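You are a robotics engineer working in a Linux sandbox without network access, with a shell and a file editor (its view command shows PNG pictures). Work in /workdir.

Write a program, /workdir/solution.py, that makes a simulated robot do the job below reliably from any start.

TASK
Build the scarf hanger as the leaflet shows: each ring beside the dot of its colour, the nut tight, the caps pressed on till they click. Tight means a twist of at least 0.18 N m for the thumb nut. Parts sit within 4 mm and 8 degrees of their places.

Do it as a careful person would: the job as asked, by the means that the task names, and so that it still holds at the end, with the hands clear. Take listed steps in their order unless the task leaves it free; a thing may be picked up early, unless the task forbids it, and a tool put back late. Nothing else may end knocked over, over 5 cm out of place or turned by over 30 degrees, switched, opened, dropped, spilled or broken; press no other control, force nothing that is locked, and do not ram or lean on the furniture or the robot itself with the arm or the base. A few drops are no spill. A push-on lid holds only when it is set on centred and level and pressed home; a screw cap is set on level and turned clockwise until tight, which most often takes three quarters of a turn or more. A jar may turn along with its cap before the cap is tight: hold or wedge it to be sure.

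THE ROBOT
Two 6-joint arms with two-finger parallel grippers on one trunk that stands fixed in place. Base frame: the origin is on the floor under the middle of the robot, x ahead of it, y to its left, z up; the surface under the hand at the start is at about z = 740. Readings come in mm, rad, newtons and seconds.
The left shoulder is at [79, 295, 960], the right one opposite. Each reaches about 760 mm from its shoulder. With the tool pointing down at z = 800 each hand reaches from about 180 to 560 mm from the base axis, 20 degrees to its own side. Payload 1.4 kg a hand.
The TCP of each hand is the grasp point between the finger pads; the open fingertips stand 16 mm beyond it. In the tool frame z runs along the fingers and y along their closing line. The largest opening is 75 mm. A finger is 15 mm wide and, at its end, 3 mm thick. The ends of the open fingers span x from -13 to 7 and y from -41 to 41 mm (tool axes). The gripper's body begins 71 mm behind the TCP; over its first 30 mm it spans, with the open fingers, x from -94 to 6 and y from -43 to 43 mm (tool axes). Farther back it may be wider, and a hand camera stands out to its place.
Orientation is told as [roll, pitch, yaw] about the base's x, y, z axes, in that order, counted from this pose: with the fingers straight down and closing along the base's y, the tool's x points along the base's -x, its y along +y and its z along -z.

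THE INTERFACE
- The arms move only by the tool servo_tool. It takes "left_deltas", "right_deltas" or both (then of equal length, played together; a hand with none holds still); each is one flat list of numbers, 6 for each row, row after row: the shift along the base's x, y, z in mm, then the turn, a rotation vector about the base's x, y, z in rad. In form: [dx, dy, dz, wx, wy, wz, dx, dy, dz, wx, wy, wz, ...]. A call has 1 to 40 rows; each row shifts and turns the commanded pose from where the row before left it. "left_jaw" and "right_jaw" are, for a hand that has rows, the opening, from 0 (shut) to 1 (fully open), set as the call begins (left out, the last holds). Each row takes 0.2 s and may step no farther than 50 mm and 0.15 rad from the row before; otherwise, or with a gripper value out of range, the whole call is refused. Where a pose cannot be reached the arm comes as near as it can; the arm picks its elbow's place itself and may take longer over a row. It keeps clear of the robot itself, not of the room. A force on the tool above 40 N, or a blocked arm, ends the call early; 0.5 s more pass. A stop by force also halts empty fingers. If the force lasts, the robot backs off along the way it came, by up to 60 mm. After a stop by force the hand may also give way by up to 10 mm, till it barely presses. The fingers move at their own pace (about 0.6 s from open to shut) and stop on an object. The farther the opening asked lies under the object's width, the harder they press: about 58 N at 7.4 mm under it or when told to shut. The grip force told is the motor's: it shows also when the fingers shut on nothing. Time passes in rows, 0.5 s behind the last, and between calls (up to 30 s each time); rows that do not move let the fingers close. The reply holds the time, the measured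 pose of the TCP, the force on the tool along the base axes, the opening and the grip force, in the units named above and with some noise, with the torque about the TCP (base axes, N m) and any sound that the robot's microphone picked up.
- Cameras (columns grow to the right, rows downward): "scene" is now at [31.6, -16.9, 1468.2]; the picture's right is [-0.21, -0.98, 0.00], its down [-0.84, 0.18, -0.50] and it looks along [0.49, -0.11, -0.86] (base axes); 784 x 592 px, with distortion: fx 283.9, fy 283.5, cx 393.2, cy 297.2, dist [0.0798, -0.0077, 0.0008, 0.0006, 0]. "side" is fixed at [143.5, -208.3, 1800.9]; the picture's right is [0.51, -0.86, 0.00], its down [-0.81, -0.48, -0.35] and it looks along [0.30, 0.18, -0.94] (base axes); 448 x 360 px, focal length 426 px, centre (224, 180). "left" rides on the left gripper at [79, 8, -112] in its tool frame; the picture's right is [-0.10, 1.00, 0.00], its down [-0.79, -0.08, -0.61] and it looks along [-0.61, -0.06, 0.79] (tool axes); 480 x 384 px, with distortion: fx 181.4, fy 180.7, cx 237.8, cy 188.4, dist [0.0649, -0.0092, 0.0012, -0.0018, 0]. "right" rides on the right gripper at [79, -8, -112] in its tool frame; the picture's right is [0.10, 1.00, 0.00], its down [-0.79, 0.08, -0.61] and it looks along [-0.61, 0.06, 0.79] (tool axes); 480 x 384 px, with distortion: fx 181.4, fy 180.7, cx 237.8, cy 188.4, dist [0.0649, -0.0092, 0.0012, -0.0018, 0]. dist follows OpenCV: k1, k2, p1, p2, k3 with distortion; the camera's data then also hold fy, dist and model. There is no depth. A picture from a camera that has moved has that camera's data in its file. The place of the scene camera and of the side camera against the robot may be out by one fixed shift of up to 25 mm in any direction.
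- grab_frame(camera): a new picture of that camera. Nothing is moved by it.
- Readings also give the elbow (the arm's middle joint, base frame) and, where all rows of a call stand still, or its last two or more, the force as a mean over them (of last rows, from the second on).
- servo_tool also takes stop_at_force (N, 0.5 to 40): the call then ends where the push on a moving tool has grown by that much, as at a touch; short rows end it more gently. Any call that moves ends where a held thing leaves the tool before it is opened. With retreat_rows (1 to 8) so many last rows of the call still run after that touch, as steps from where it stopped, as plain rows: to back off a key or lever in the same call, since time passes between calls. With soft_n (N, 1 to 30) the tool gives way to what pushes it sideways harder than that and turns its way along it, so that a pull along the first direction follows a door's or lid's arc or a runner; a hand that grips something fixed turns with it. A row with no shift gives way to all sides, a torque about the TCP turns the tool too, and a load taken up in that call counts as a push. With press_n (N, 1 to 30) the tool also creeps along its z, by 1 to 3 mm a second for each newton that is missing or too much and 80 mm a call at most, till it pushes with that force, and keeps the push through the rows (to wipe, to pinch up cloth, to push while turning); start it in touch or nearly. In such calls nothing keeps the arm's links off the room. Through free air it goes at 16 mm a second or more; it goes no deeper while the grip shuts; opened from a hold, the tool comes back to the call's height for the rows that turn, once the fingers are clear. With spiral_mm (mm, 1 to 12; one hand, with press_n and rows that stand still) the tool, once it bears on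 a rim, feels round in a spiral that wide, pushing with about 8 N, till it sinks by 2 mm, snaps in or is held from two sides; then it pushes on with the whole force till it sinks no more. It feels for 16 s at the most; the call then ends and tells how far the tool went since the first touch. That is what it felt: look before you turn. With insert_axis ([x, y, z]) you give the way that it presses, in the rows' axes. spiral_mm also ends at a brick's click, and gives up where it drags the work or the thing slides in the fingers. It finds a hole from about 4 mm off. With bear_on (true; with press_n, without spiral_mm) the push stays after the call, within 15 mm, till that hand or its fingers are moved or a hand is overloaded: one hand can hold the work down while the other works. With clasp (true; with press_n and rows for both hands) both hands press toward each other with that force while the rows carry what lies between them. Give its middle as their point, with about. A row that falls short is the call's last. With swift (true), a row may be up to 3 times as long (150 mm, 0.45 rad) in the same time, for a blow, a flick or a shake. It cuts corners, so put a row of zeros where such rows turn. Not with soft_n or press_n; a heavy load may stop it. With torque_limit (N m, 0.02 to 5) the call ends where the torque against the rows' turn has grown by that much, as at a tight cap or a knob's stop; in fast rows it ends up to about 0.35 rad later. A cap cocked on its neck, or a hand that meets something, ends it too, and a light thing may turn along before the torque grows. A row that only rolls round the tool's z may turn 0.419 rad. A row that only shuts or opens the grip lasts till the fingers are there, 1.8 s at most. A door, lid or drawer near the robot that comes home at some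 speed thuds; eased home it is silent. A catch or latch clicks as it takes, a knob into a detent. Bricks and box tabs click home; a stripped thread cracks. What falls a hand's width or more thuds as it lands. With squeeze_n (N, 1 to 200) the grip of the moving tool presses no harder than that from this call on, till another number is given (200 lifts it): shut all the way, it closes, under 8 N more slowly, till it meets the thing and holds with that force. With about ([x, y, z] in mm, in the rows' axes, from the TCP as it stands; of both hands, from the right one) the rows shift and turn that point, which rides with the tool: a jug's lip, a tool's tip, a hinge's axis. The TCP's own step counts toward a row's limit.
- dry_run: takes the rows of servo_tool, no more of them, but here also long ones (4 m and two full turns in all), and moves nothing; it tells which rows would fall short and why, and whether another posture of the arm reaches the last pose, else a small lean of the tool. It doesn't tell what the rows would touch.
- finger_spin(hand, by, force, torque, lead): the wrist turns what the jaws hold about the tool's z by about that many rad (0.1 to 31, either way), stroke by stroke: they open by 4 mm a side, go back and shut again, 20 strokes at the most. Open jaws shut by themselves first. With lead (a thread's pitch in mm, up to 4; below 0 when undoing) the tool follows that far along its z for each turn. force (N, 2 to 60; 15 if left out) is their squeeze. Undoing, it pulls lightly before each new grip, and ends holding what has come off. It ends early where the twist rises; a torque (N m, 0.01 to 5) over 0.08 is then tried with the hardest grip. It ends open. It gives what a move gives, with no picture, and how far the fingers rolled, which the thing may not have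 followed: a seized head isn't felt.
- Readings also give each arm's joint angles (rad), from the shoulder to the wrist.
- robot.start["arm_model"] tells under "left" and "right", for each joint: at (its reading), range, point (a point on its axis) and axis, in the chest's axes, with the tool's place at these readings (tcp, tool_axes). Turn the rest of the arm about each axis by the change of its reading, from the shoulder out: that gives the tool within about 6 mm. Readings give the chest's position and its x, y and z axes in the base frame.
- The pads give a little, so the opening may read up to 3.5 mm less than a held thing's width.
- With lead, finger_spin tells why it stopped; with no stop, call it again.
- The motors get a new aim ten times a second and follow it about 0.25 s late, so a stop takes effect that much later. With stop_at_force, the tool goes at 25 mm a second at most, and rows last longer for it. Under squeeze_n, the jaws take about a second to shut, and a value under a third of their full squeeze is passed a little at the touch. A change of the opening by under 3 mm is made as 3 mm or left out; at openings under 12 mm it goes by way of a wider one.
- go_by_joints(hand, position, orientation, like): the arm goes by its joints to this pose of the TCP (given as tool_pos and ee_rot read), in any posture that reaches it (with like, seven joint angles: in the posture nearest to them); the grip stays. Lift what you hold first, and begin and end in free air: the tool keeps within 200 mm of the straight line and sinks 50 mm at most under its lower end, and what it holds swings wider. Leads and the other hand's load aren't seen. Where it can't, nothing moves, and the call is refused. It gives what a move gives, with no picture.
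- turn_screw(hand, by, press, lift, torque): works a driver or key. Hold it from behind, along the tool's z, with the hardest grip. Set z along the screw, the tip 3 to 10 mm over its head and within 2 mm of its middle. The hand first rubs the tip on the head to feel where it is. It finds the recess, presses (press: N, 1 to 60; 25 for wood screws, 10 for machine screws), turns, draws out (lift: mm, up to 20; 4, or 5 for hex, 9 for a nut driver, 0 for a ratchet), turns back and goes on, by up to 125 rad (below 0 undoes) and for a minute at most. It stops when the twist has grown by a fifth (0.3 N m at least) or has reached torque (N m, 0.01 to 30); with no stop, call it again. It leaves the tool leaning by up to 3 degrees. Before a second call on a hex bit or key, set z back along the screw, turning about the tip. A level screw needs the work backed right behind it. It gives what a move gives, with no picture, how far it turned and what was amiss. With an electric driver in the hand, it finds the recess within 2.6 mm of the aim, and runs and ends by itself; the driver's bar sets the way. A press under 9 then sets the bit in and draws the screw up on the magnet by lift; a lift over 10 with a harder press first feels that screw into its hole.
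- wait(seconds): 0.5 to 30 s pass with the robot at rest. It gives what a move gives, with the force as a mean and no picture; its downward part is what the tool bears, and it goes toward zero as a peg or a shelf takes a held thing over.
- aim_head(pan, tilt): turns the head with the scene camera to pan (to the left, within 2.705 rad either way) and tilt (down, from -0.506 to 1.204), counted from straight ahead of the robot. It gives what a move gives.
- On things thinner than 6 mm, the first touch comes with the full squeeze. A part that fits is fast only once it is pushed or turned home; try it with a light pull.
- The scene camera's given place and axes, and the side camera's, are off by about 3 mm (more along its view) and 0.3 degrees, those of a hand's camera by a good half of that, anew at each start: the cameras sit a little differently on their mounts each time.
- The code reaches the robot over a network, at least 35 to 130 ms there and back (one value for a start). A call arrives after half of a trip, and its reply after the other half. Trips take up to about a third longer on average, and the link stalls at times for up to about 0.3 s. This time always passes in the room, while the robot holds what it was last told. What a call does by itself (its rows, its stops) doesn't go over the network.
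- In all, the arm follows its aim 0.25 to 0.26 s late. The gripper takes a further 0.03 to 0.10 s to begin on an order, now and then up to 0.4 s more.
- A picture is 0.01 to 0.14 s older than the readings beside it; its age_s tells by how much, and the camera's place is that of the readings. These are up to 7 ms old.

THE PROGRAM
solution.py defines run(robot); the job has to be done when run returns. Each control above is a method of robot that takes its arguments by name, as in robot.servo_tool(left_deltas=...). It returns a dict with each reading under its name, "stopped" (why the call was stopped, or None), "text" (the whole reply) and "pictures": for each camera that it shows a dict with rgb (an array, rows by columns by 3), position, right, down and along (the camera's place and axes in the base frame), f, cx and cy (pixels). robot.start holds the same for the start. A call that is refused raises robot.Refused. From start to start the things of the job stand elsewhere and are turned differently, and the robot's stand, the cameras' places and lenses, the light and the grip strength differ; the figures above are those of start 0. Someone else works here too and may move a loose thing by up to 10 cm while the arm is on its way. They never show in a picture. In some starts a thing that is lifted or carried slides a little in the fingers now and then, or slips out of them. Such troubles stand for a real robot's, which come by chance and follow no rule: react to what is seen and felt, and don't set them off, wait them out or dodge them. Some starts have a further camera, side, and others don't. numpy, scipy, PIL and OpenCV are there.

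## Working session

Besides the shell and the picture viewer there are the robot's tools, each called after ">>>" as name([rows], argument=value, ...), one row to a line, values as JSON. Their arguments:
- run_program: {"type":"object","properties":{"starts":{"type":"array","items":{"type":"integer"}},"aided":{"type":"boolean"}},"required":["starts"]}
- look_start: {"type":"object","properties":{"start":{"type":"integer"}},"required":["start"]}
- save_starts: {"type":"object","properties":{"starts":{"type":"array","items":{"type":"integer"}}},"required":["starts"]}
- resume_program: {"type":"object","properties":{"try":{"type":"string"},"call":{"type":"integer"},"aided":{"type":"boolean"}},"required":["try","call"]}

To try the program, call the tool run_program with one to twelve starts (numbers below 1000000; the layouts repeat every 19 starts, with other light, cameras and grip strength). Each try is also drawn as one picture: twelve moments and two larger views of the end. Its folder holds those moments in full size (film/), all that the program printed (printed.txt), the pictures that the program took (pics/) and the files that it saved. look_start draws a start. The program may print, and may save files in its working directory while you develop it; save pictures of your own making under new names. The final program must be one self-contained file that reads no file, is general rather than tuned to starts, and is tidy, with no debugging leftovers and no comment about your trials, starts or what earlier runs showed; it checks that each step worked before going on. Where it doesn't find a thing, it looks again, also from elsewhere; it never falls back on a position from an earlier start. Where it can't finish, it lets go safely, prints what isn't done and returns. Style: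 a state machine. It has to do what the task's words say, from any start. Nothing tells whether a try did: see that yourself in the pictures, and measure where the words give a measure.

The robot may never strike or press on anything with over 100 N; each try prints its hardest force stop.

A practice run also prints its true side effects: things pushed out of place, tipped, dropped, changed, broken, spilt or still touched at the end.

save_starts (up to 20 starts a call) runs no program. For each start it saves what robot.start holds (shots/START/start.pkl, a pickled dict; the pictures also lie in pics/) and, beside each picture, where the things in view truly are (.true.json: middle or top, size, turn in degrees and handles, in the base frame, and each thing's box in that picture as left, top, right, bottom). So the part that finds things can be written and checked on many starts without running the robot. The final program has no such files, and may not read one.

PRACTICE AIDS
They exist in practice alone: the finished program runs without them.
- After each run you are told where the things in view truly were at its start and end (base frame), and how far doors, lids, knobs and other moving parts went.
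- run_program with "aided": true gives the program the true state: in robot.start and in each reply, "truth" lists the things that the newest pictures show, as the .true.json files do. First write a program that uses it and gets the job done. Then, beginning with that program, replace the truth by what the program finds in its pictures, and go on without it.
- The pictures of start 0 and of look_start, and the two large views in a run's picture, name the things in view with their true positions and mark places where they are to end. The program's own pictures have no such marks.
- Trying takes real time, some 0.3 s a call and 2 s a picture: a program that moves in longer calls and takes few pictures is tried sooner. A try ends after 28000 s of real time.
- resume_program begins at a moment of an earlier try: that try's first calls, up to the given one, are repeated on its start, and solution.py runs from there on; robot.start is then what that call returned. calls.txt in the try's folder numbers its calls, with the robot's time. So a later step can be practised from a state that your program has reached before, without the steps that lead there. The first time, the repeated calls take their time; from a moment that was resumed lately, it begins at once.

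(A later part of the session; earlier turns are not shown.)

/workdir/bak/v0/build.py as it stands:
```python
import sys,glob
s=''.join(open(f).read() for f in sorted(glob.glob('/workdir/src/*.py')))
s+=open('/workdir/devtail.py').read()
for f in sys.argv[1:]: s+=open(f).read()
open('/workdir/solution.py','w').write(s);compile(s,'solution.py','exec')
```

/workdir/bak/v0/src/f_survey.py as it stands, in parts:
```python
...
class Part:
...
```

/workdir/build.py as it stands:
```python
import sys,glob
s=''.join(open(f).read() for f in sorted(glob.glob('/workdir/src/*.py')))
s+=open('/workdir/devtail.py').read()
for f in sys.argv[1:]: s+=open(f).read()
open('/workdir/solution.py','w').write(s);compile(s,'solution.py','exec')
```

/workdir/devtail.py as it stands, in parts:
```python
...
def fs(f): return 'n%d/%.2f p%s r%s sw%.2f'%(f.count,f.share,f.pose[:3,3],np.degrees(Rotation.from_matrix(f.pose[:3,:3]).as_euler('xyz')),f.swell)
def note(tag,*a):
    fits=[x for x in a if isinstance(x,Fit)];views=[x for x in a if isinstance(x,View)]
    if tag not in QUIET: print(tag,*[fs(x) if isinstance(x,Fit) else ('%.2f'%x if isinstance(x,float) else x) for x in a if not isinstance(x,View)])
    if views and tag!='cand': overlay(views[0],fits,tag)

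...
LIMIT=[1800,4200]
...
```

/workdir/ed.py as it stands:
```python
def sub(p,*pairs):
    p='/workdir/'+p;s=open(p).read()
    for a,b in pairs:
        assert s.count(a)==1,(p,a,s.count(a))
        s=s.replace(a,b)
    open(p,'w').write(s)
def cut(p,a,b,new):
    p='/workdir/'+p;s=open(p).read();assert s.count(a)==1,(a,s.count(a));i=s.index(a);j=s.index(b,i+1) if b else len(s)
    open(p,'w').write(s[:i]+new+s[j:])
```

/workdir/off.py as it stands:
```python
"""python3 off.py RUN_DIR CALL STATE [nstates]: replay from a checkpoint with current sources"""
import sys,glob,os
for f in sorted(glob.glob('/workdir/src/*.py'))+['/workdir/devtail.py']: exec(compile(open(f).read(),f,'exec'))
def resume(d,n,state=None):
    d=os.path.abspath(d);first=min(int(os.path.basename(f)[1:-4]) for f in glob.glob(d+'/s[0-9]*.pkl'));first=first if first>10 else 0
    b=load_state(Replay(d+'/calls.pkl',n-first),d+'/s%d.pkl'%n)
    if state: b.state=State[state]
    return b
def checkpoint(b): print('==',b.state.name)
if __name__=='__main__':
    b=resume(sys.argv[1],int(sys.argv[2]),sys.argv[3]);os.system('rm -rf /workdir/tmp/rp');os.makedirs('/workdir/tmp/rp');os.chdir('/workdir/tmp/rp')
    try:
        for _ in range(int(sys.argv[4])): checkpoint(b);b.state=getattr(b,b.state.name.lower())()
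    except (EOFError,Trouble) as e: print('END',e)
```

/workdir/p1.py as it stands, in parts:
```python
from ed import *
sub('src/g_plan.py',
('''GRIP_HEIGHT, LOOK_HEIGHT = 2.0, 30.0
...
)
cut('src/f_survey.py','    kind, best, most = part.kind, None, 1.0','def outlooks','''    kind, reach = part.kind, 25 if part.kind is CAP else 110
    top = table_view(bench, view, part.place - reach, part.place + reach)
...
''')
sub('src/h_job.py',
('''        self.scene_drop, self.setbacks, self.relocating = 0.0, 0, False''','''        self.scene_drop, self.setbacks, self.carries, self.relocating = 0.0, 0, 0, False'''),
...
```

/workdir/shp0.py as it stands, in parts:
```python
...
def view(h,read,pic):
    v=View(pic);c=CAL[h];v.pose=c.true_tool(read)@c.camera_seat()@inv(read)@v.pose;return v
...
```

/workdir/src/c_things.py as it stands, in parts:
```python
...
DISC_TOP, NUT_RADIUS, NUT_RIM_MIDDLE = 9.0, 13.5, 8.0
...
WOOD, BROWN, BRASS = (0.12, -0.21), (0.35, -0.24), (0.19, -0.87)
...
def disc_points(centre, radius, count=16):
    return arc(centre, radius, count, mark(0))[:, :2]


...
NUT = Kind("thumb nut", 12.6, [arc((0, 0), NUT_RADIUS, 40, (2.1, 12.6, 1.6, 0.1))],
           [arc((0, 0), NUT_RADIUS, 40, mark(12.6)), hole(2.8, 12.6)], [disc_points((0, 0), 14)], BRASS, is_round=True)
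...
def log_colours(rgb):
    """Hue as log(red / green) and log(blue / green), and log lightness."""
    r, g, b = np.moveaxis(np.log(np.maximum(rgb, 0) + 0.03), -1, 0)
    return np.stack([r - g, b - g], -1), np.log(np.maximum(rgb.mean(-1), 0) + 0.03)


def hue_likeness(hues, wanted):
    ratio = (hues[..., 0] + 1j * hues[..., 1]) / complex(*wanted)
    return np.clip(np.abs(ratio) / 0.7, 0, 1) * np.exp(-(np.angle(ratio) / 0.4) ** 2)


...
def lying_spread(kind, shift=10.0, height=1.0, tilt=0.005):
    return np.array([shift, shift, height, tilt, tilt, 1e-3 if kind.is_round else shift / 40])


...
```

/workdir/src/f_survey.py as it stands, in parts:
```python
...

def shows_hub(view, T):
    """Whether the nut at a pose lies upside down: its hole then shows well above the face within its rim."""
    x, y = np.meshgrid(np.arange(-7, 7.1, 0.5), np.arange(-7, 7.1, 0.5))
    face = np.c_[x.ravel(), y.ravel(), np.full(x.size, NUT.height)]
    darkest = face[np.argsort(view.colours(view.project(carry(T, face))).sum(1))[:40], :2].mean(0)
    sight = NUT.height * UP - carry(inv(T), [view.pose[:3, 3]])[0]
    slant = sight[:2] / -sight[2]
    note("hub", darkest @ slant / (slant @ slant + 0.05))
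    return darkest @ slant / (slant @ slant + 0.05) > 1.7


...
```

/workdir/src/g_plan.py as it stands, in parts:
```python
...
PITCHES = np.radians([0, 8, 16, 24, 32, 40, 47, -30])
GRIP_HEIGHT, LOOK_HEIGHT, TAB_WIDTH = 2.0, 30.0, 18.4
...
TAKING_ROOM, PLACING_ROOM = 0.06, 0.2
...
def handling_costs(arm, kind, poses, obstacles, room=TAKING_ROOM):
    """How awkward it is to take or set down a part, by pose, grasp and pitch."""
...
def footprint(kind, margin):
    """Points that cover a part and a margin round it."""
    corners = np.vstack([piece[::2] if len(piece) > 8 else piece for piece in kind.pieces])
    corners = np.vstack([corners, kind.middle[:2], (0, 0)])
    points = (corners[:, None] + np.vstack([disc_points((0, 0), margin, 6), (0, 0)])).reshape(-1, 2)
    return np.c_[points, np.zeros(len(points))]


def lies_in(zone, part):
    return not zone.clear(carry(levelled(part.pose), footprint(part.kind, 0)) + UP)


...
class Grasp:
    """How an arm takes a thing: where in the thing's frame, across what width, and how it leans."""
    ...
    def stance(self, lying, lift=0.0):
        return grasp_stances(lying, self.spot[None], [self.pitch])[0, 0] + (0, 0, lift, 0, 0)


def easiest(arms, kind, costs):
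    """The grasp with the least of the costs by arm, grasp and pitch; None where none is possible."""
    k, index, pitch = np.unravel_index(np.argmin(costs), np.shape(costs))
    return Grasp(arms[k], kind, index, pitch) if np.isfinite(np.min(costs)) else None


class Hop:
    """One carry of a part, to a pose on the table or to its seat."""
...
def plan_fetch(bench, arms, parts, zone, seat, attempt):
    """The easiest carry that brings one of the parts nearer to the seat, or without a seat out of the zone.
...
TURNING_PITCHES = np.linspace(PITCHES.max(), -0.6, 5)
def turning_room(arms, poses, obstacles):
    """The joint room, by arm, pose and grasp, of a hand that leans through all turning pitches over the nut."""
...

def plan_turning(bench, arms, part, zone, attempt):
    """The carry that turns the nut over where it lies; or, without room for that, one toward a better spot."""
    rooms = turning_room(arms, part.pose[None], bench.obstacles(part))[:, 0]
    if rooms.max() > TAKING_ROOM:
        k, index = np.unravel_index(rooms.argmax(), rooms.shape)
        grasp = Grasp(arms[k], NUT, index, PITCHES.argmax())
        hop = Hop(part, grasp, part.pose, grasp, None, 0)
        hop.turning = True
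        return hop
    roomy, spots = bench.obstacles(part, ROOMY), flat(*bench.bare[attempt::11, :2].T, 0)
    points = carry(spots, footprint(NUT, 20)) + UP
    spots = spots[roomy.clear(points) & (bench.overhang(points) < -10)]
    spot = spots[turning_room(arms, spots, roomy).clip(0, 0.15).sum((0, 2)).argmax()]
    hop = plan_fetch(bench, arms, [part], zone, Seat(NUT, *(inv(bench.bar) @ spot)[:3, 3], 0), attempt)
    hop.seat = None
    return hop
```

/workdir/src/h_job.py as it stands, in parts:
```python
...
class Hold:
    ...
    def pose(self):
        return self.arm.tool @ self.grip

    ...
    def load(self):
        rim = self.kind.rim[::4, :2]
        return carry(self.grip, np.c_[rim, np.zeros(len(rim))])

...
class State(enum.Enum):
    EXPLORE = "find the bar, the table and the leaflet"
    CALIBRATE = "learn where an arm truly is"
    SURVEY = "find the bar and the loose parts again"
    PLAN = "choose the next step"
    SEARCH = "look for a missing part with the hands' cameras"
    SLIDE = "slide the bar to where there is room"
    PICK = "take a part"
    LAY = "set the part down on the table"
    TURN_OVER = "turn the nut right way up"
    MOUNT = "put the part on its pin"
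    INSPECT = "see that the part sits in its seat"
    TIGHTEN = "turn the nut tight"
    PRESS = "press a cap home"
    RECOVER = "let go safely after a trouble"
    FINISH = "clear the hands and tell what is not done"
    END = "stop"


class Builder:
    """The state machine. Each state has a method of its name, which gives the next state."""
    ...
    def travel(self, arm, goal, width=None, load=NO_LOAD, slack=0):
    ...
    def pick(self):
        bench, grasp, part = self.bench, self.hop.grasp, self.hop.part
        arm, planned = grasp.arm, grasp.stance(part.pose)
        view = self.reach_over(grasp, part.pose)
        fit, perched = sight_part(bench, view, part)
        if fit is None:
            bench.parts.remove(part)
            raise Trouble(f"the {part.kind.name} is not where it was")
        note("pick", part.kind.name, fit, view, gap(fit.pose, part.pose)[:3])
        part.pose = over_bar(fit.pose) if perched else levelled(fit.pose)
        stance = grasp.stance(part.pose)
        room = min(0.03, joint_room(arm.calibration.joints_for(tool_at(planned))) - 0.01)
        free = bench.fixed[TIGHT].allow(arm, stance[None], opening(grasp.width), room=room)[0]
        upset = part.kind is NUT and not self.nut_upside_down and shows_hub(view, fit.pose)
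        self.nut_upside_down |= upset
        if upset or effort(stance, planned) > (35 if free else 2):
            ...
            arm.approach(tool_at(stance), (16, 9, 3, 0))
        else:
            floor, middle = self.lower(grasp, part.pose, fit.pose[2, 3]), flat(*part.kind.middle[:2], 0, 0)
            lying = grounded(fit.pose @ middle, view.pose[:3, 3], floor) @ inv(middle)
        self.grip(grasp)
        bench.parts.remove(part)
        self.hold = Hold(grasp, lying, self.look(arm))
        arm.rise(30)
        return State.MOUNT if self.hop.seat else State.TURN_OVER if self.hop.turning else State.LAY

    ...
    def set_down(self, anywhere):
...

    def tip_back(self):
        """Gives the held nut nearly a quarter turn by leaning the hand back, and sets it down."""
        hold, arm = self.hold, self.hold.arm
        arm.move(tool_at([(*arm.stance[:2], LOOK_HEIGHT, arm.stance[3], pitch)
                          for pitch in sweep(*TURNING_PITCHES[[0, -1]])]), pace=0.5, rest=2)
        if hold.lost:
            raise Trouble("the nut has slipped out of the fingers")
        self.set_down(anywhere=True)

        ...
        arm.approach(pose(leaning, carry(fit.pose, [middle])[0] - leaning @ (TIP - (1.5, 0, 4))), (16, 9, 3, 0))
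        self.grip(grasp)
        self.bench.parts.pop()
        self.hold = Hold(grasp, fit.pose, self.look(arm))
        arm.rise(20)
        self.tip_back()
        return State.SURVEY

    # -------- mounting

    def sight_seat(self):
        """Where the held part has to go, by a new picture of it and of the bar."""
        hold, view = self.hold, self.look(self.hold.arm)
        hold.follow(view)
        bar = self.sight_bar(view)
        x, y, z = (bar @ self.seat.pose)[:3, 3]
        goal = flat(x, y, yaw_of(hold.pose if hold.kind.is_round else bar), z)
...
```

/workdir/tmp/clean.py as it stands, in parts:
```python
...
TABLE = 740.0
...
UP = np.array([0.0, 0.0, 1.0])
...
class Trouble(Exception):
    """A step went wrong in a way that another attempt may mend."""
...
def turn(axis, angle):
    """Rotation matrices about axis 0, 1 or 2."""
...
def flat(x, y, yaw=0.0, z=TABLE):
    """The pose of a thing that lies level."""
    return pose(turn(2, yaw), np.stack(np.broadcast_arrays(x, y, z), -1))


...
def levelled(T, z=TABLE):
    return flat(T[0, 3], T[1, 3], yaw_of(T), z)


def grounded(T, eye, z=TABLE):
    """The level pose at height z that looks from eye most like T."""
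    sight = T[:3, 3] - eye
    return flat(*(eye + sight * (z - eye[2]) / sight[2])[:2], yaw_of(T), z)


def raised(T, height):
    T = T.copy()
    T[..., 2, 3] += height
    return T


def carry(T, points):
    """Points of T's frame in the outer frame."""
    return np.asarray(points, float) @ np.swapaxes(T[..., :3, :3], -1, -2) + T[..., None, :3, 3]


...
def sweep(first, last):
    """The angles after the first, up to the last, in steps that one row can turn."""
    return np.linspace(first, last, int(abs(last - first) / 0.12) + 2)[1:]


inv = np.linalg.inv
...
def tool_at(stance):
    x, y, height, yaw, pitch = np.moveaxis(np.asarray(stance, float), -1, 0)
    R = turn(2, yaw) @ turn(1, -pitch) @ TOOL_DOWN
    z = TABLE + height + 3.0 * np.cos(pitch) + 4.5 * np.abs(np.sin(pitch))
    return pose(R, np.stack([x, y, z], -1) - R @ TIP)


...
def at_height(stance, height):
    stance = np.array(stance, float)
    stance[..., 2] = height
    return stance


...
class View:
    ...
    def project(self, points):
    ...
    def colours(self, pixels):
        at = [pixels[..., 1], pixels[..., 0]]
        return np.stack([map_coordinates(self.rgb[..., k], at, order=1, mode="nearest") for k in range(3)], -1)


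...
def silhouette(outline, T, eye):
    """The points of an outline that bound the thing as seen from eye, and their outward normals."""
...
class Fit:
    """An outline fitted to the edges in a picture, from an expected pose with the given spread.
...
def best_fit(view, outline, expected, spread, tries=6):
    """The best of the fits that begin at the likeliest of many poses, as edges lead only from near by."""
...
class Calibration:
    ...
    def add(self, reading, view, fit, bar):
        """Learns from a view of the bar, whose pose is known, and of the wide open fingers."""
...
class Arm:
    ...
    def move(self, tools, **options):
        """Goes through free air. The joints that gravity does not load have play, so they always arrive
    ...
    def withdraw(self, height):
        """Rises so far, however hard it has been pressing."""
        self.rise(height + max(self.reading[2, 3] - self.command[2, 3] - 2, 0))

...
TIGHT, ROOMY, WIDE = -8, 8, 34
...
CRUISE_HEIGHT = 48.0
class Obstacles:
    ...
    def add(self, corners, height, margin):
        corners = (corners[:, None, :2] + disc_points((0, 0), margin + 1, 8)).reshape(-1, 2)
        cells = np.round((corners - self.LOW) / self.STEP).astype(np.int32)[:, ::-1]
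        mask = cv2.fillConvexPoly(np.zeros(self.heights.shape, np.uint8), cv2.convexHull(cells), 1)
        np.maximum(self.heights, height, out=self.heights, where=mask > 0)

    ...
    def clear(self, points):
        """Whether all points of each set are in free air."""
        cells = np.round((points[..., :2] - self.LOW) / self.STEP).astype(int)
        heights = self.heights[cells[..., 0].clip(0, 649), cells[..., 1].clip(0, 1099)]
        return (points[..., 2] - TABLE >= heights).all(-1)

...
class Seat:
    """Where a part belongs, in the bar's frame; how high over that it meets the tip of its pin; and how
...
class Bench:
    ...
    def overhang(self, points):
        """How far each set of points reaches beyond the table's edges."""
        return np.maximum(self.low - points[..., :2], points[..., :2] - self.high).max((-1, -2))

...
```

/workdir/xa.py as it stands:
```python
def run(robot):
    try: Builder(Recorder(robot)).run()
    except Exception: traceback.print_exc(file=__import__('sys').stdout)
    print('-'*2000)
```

View /workdir/tmp/a.png

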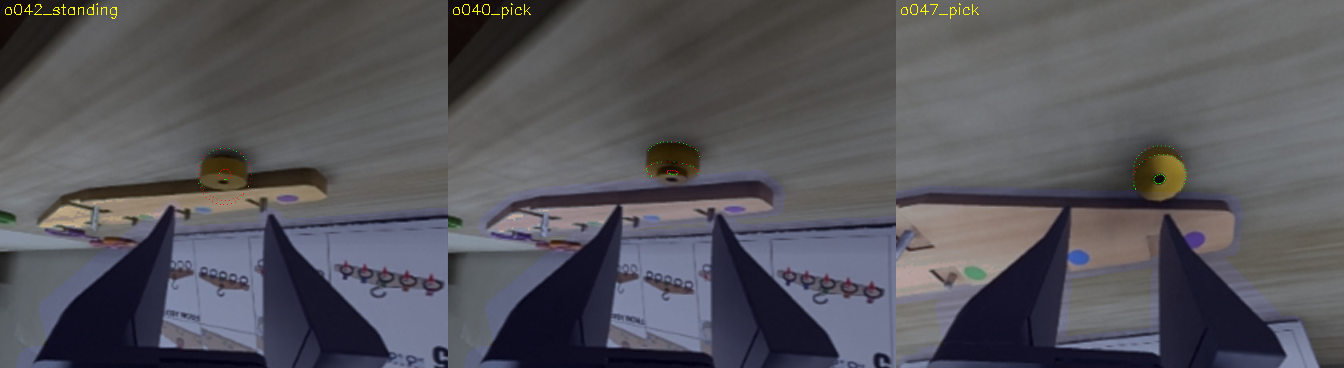

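```bash
cd /workdir; cat > t77.py <<'E'
from off import *
N=pickle.load(open('tmp/nuts0.pkl','rb'))+pickle.load(open('tmp/nuts1.pkl','rb'))
N.sort(key=lambda r:(r[0],r[1]))
def on_rim(x,y,yaw): return flat(x, y, yaw, TABLE + NUT_RADIUS) @ pose(turn(1, -np.pi / 2), (NUT_RIM_MIDDLE, 0, 0))
def standing(view,T):
    x,y=grounded(raised(T,NUT_RIM_MIDDLE),view.pose[:3,3],TABLE+NUT_RADIUS)[:2,3]
    away=np.arctan2(y-view.pose[1,3],x-view.pose[0,3])
    fits=[best_fit(view,NUT.rim,on_rim(x,y,away+a),np.array([3,3,2,.02,.02,.15]),2) for a in np.linspace(-1.3,1.3,7)]
    return max(fits,key=lambda f:f.score)
def brass(view,T):
    """share of the flat face that has the nut's colour"""
    P=np.c_[np.vstack([disc_points((0,0),r,24) for r in (11,12)]),np.full(48,NUT.height)]
    return (hue_likeness(log_colours(view.colours(view.project(carry(T,P))))[0],BRASS)>0.3).mean()
R=[];ims=[]
for k,(d,n,vd,T,share,perched) in enumerate(N):
    v=object.__new__(View);v.__dict__.update(vd)
    b=brass(v,T)
    if 60<=k<=68 or share<0.6 or b<0.9:
        f=standing(v,T);f0=Fit(v,NUT.rim,T,lying_spread(NUT,2,2),(2,1.5,1.5))
        print(k,'share %.2f brass %.2f'%(share,b),'flat',f0.count,'stand',f.count,fs(f))
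        if 63<=k<=67:
            im=np.clip(v.rgb[...,::-1]*150,0,255).astype(np.uint8);P,_=silhouette(NUT.rim,f.pose,v.pose[:3,3]);U=v.project(P);c=U.mean(0).astype(int)
            im=cv2.resize(im[c[1]-30:c[1]+30,c[0]-30:c[0]+30],None,fx=4,fy=4,interpolation=cv2.INTER_CUBIC)
            for u,a in zip(U,f.agree): cv2.circle(im,tuple(((u-c+30.5)*4).astype(int).tolist()),1,(0,255,0) if a else (0,0,255),-1)
            ims.append(im)
cv2.imwrite('tmp/a.png',np.hstack(ims))
E
python3 t77.py; grep -n "^Trying\|^pick\|^shut\|DROPPED" runs/037_start62/printed.txt | cut -c1-140 | tail -32
```

```text
14 share 0.79 brass 0.79 flat 20 stand 14 n14/0.35 p[543.04 255.77 754.05] r[  7.48 -89.92 -37.53] sw-0.00
19 share 0.60 brass 1.00 flat 26 stand 16 n16/0.40 p[421.46 -82.31 752.15] r[  0.93 -89.84 -60.79] sw-0.18
37 share 0.56 brass 1.00 flat 25 stand 20 n20/0.50 p[583.78 144.88 753.11] r[ -1.61 -89.44 -34.92] sw0.00
60 share 0.74 brass 1.00 flat 30 stand 20 n20/0.50 p[375.71 -57.14 752.74] r[ -0.27 -89.01 114.08] sw-0.10
61 share 0.84 brass 1.00 flat 0 stand 0 n0/0.00 p[439.64 -98.44 753.5 ] r[-11.25 -90.     0.  ] sw0.00
62 share 0.48 brass 1.00 flat 0 stand 0 n0/0.00 p[ 441.58 -114.25  753.5 ] r[-93.35 -90.     0.  ] sw0.00
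63 share 0.34 brass 0.94 flat 13 stand 34 n34/0.85 p[ 515.17 -154.34  753.49] r[-174.88  -88.91  142.69] sw-0.14
64 share 0.25 brass 0.67 flat 8 stand 26 n26/0.65 p[ 515.08 -152.9   752.21] r[  4.09 -89.07 -34.36] sw-0.20
65 share 0.26 brass 0.56 flat 11 stand 26 n26/0.65 p[ 503.69 -143.49  753.17] r[178.89 -89.07 -68.81] sw-0.17
66 share 0.33 brass 0.54 flat 15 stand 31 n31/0.78 p[ 510.69 -161.31  752.64] r[ -5.77 -89.25 -55.03] sw-0.08
67 share 0.48 brass 0.77 flat 14 stand 26 n26/0.65 p[ 508.94 -154.24  753.04] r[ -5.64 -89.93 101.85] sw-0.16
68 share 0.91 brass 1.00 flat 35 stand 17 n17/0.42 p[602.75 176.87 752.23] r[179.33 -89.85 167.69] sw-0.02
84 share 0.59 brass 1.00 flat 17 stand 13 n13/0.33 p[394.71  17.85 753.04] r[ -0.35 -89.72 -77.6 ] sw-0.01
106 share 0.59 brass 1.00 flat 30 stand 18 n18/0.45 p[537.24 285.59 753.78] r[ -4.2  -89.67  98.36] sw0.06
114:pick clamp disc n61/0.95 p[375.68 -69.46 742.81] r[0.05 0.11 0.  ] sw-0.02 [ 0.05 -1.61  2.81]
116:shut 6.16 34.70
147:pick thumb nut n73/0.70 p[522.42 190.37 742.69] r[-0.01  0.01  0.  ] sw-0.20 [-1.39  0.29  2.69]
149:shut 1.42 26.40
161:pick thumb nut n77/0.74 p[379.69 -65.47 744.83] r[0.07 0.09 0.  ] sw-0.11 [-1.17 -2.36  4.83]
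163:shut 4.19 25.10
166:DROPPED thumb nut [ 12.44 -18.46   0.  ] [([439.0, -114.0, 761.0], 35)]
168:Trying to put the part on its pin: dropped.
180:pick thumb nut n87/0.84 p[ 429.16 -102.1   757.07] r[29.58 16.13  4.23] sw-0.06 [-0.96 -0.74  3.45]
181:shut 19.18 12.80
183:Trying to take a part: the fingers did not close on the thumb nut.
192:Trying to take a part: the thumb nut is not where it was.
213:Trying to take a part: the thumb nut is not where it was.
225:pick thumb nut n50/0.48 p[ 437.18 -104.6   751.48] r[13.97 -0.39 -0.12] sw0.22 [-1.76 -4.06 -0.52]
226:shut 13.56 26.10
234:pick thumb nut n35/0.34 p[ 508.92 -150.6   741.23] r[0.01 0.04 0.  ] sw0.20 [-0.53  1.65  1.23]
236:shut 3.44 26.20
280:Trying to put the part on its pin: the thumb nut has slid in the fingers.
289:pick thumb nut n26/0.25 p[ 508.07 -145.97  739.18] r[ 0.05  0.01 -0.  ] sw-0.19 [-1.67  3.09 -0.82]
291:shut 5.65 12.60
293:Trying to take a part: the fingers did not close on the thumb nut.
300:pick thumb nut n27/0.26 p[ 512.02 -149.66  735.77] r[-0.01  0.02 -0.  ] sw-0.17 [-0.27  2.97 -4.23]
302:shut 1.67 12.60
304:Trying to take a part: the fingers did not close on the thumb nut.
311:pick thumb nut n34/0.33 p[ 509.33 -156.26  743.43] r[ 0.   -0.08 -0.  ] sw0.03 [ 0.3  -1.84  3.43]
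313:shut 3.74 12.60
315:Trying to take a part: the fingers did not close on the thumb nut.
322:pick thumb nut n50/0.48 p[ 509.69 -163.7   743.1 ] r[-0.06 -0.04  0.  ] sw-0.06 [-4.94 -0.2   3.1 ]
324:shut 2.20 25.40
354:Trying to put the part on its pin: the thumb nut has slid in the fingers.
382:Trying to take a part: the thumb nut is not where it was.
409:Trying to look for a missing part with the hands' cameras: the thumb nut is nowhere to be seen.<sys>:0: UserWarning: Gimbal lock detected. Setting third angle to zero since it is not possible to uniquely determine all angles.
```

View /workdir/tmp/a.png

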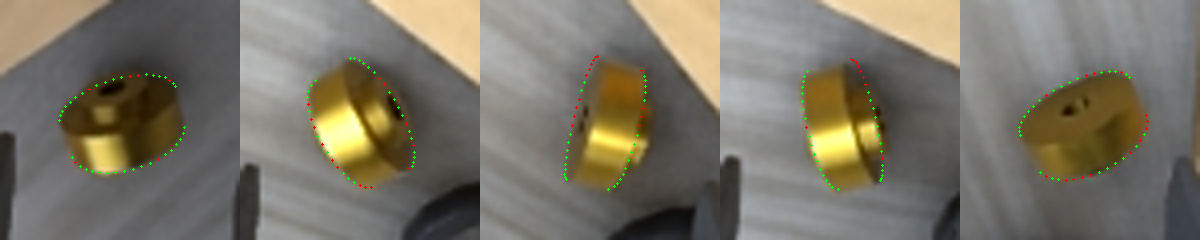

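```bash
cd /workdir; cp -r src bak/src_041; cat > p_ed.py <<'E'
from ed import *
sub('src/f_survey.py',('''def shows_hub(view, T):''','''def on_rim(x, y, yaw):
    """The pose of the nut when it stands on its rim at a place, with its hub pointing along the yaw."""
    return flat(x, y, yaw, TABLE + NUT_RADIUS) @ pose(turn(1, -np.pi / 2), (NUT_RIM_MIDDLE, 0, 0))


def sight_standing(view, T):
    """The pose of a nut that was taken to lie at T, if it rather stands on its rim; else None."""
    eye = view.pose[:3, 3]
    x, y = grounded(raised(T, NUT_RIM_MIDDLE), eye, TABLE + NUT_RADIUS)[:2, 3]
    yaws = np.arctan2(y - eye[1], x - eye[0]) + np.linspace(-1.3, 1.3, 7)
    fits = [best_fit(view, NUT.rim, on_rim(x, y, yaw), np.array([4, 4, 2, 0.02, 0.02, 0.15]), 2) for yaw in yaws]
    standing, lying = max(fits, key=lambda fit: fit.score), best_fit(view, NUT.rim, T, lying_spread(NUT, 3, 3))
    note("standing", standing, view, lying.count)
    return standing.pose if standing.count > max(lying.count + 4, 21) else None


def shows_hub(view, T):'''))
cut('src/g_plan.py','def plan_turning(',None,'''def plan_turning(bench, arms, part, zone, attempt):
    """The carry that stands the nut on its rim where it lies; without room for that, one toward a better spot."""
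    spots = np.r_[[part.pose], flat(*bench.bare[attempt::11, :2].T, 0)]
    points, obstacles = carry(spots, footprint(NUT, 24)) + UP, bench.obstacles(part)
    roomy = bench.obstacles(part, ROOMY).clear(points) & (bench.overhang(points) < -10)
    rooms = turning_room(arms, spots[:1], obstacles)[:, 0]
    if rooms.max() > TAKING_ROOM and obstacles.clear(carry(part.pose, footprint(NUT, 16)) + UP):
        k, index = np.unravel_index(rooms.argmax(), rooms.shape)
        grasp = Grasp(arms[k], NUT, index, PITCHES.argmax())
        hop = Hop(part, grasp, part.pose, grasp, None, 0)
        hop.turning = True
        return hop
    spot = spots[roomy][turning_room(arms, spots[roomy], obstacles).clip(0, 0.15).sum((0, 2)).argmax()]
    hop = plan_fetch(bench, arms, [part], zone, Seat(NUT, *(inv(bench.bar) @ spot)[:3, 3], 0), attempt)
    hop.seat = None
    return hop


def plan_toppling(bench, arm, part):
    """The stances that push the nut off its rim, onto its hub if there is room; and where it comes to lie."""
    obstacles = bench.obstacles(part)
    for side in (1, -1):
        places = carry(part.pose, [(0, 0, NUT_RIM_MIDDLE + side * way) for way in (32, -14, -20)])
        *ends, lying = flat(*places[:, :2].T)
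        ends = raised(np.array(ends), places[0, 2] - TABLE + 4)
        grasp = easiest([arm], NUT, handling_costs(arm, NUT, ends, obstacles).max(0)[None])
        if grasp and not lies_in(obstacles, Part(NUT, lying)) and bench.overhang(places[2:]) < -NUT_RADIUS:
            return np.array([grasp.stance(end) for end in ends]), lying
    raise Trouble("there is no room to push the nut over")
''')
cut('src/h_job.py','    def tip_back(self):','    # -------- mounting','''    def upend(self):
        """Gives the held nut nearly a quarter turn by leaning the hand back, and sets it down so."""
        hold, arm = self.hold, self.hold.arm
        x, y, _, yaw, _ = arm.stance
        self.nut_upside_down = False
        arm.move(tool_at([(x, y, LOOK_HEIGHT, yaw, pitch) for pitch in sweep(*TURNING_PITCHES[[0, -1]])]), pace=0.5)
        if hold.lost:
            raise Trouble("the nut has slipped out of the fingers")
        self.set_down(anywhere=True)
        self.hop.part = self.bench.parts[-1]
        self.hop.part.pose = on_rim(*arm.stance[:2], yaw)
        return State.TOPPLE

    def topple(self):
        arm, part = self.hop.grasp.arm, self.hop.part
        self.nut_upside_down, self.carries = False, self.carries + 1
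        try:
            stances, lying = plan_toppling(self.bench, arm, part)
            self.travel(arm, at_height(stances[0], CRUISE_HEIGHT), width=0)
        finally:
            part.pose = levelled(part.pose)
        arm.move(tool_at(stances), pace=0.12)
        arm.withdraw(32)
        part.pose = lying
        return State.SURVEY

''')
sub('src/h_job.py',('''    TURN_OVER = "turn the nut right way up"
''','''    UPEND = "stand the nut, which lies upside down, on its rim"
    TOPPLE = "push the nut off its rim"
'''),('State.TURN_OVER if','State.UPEND if'),
('''        if fit is None:
            bench.parts.remove(part)
''','''        if part.kind is NUT and not perched and (fit is None or fit.share < 0.55):
            if (standing := sight_standing(view, (fit or part).pose)) is not None:
                part.pose = standing
                return State.TOPPLE
        if fit is None:
            bench.parts.remove(part)
'''))
E
python3 p_ed.py
cat > t78.py <<'E'
from off import *
import off
off.overlay=lambda *a,**k:None
N=pickle.load(open('tmp/nuts0.pkl','rb'))+pickle.load(open('tmp/nuts1.pkl','rb'))
N.sort(key=lambda r:(r[0],r[1]))
off.QUIET.add('standing')
for k,(d,n,vd,T,share,perched) in enumerate(N):
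    v=object.__new__(View);v.__dict__.update(vd)
    if not perched and share<0.72 and sight_standing(v,T) is not None: print(k,share)
E
time python3 t78.py
cat > xe.py <<'E'
_plan=Builder.plan;_up=Builder.upend;_n=[0,False]
def _plan2(self):
    if not _n[1] and all(a.calibration.done for a in self.arms):
        _n[1]=True;s=self.bench.seats;s[:3]=[s[2],s[0],s[1]];self.nut_upside_down=True
    return _plan(self)
def _up2(self):
    r=_up(self);_n[0]+=1;print('UPENDED',_n[0])
    if _n[0]==1: self.hop.part.pose=levelled(self.hop.part.pose);return State.SURVEY
    return r
Builder.plan=_plan2;Builder.upend=_up2
def _mount2(self):
    print('WOULD MOUNT after',_n[0],'upendings')
    if _n[0]<2: self.nut_upside_down=True;self.set_down(True);return State.SURVEY
    return State.FINISH
Builder.mount=_mount2
LIMIT[:]=[420,800]
E
sed -i "s/print('-'\*2000)/print('-'*700)/" xa.py; python3 build.py xa.py xe.py
```

```text
63 0.33653846153846156
64 0.25
65 0.25961538461538464
66 0.3269230769230769
67 0.4807692307692308
real	0m22.276s
user	0m19.514s
sys	0m2.846s
```

```bash
cd /workdir; sed -i "s/print('-'\*700)/print('-'*2600)/" xa.py; python3 build.py xa.py xe.py
```

```text
(no output)
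```

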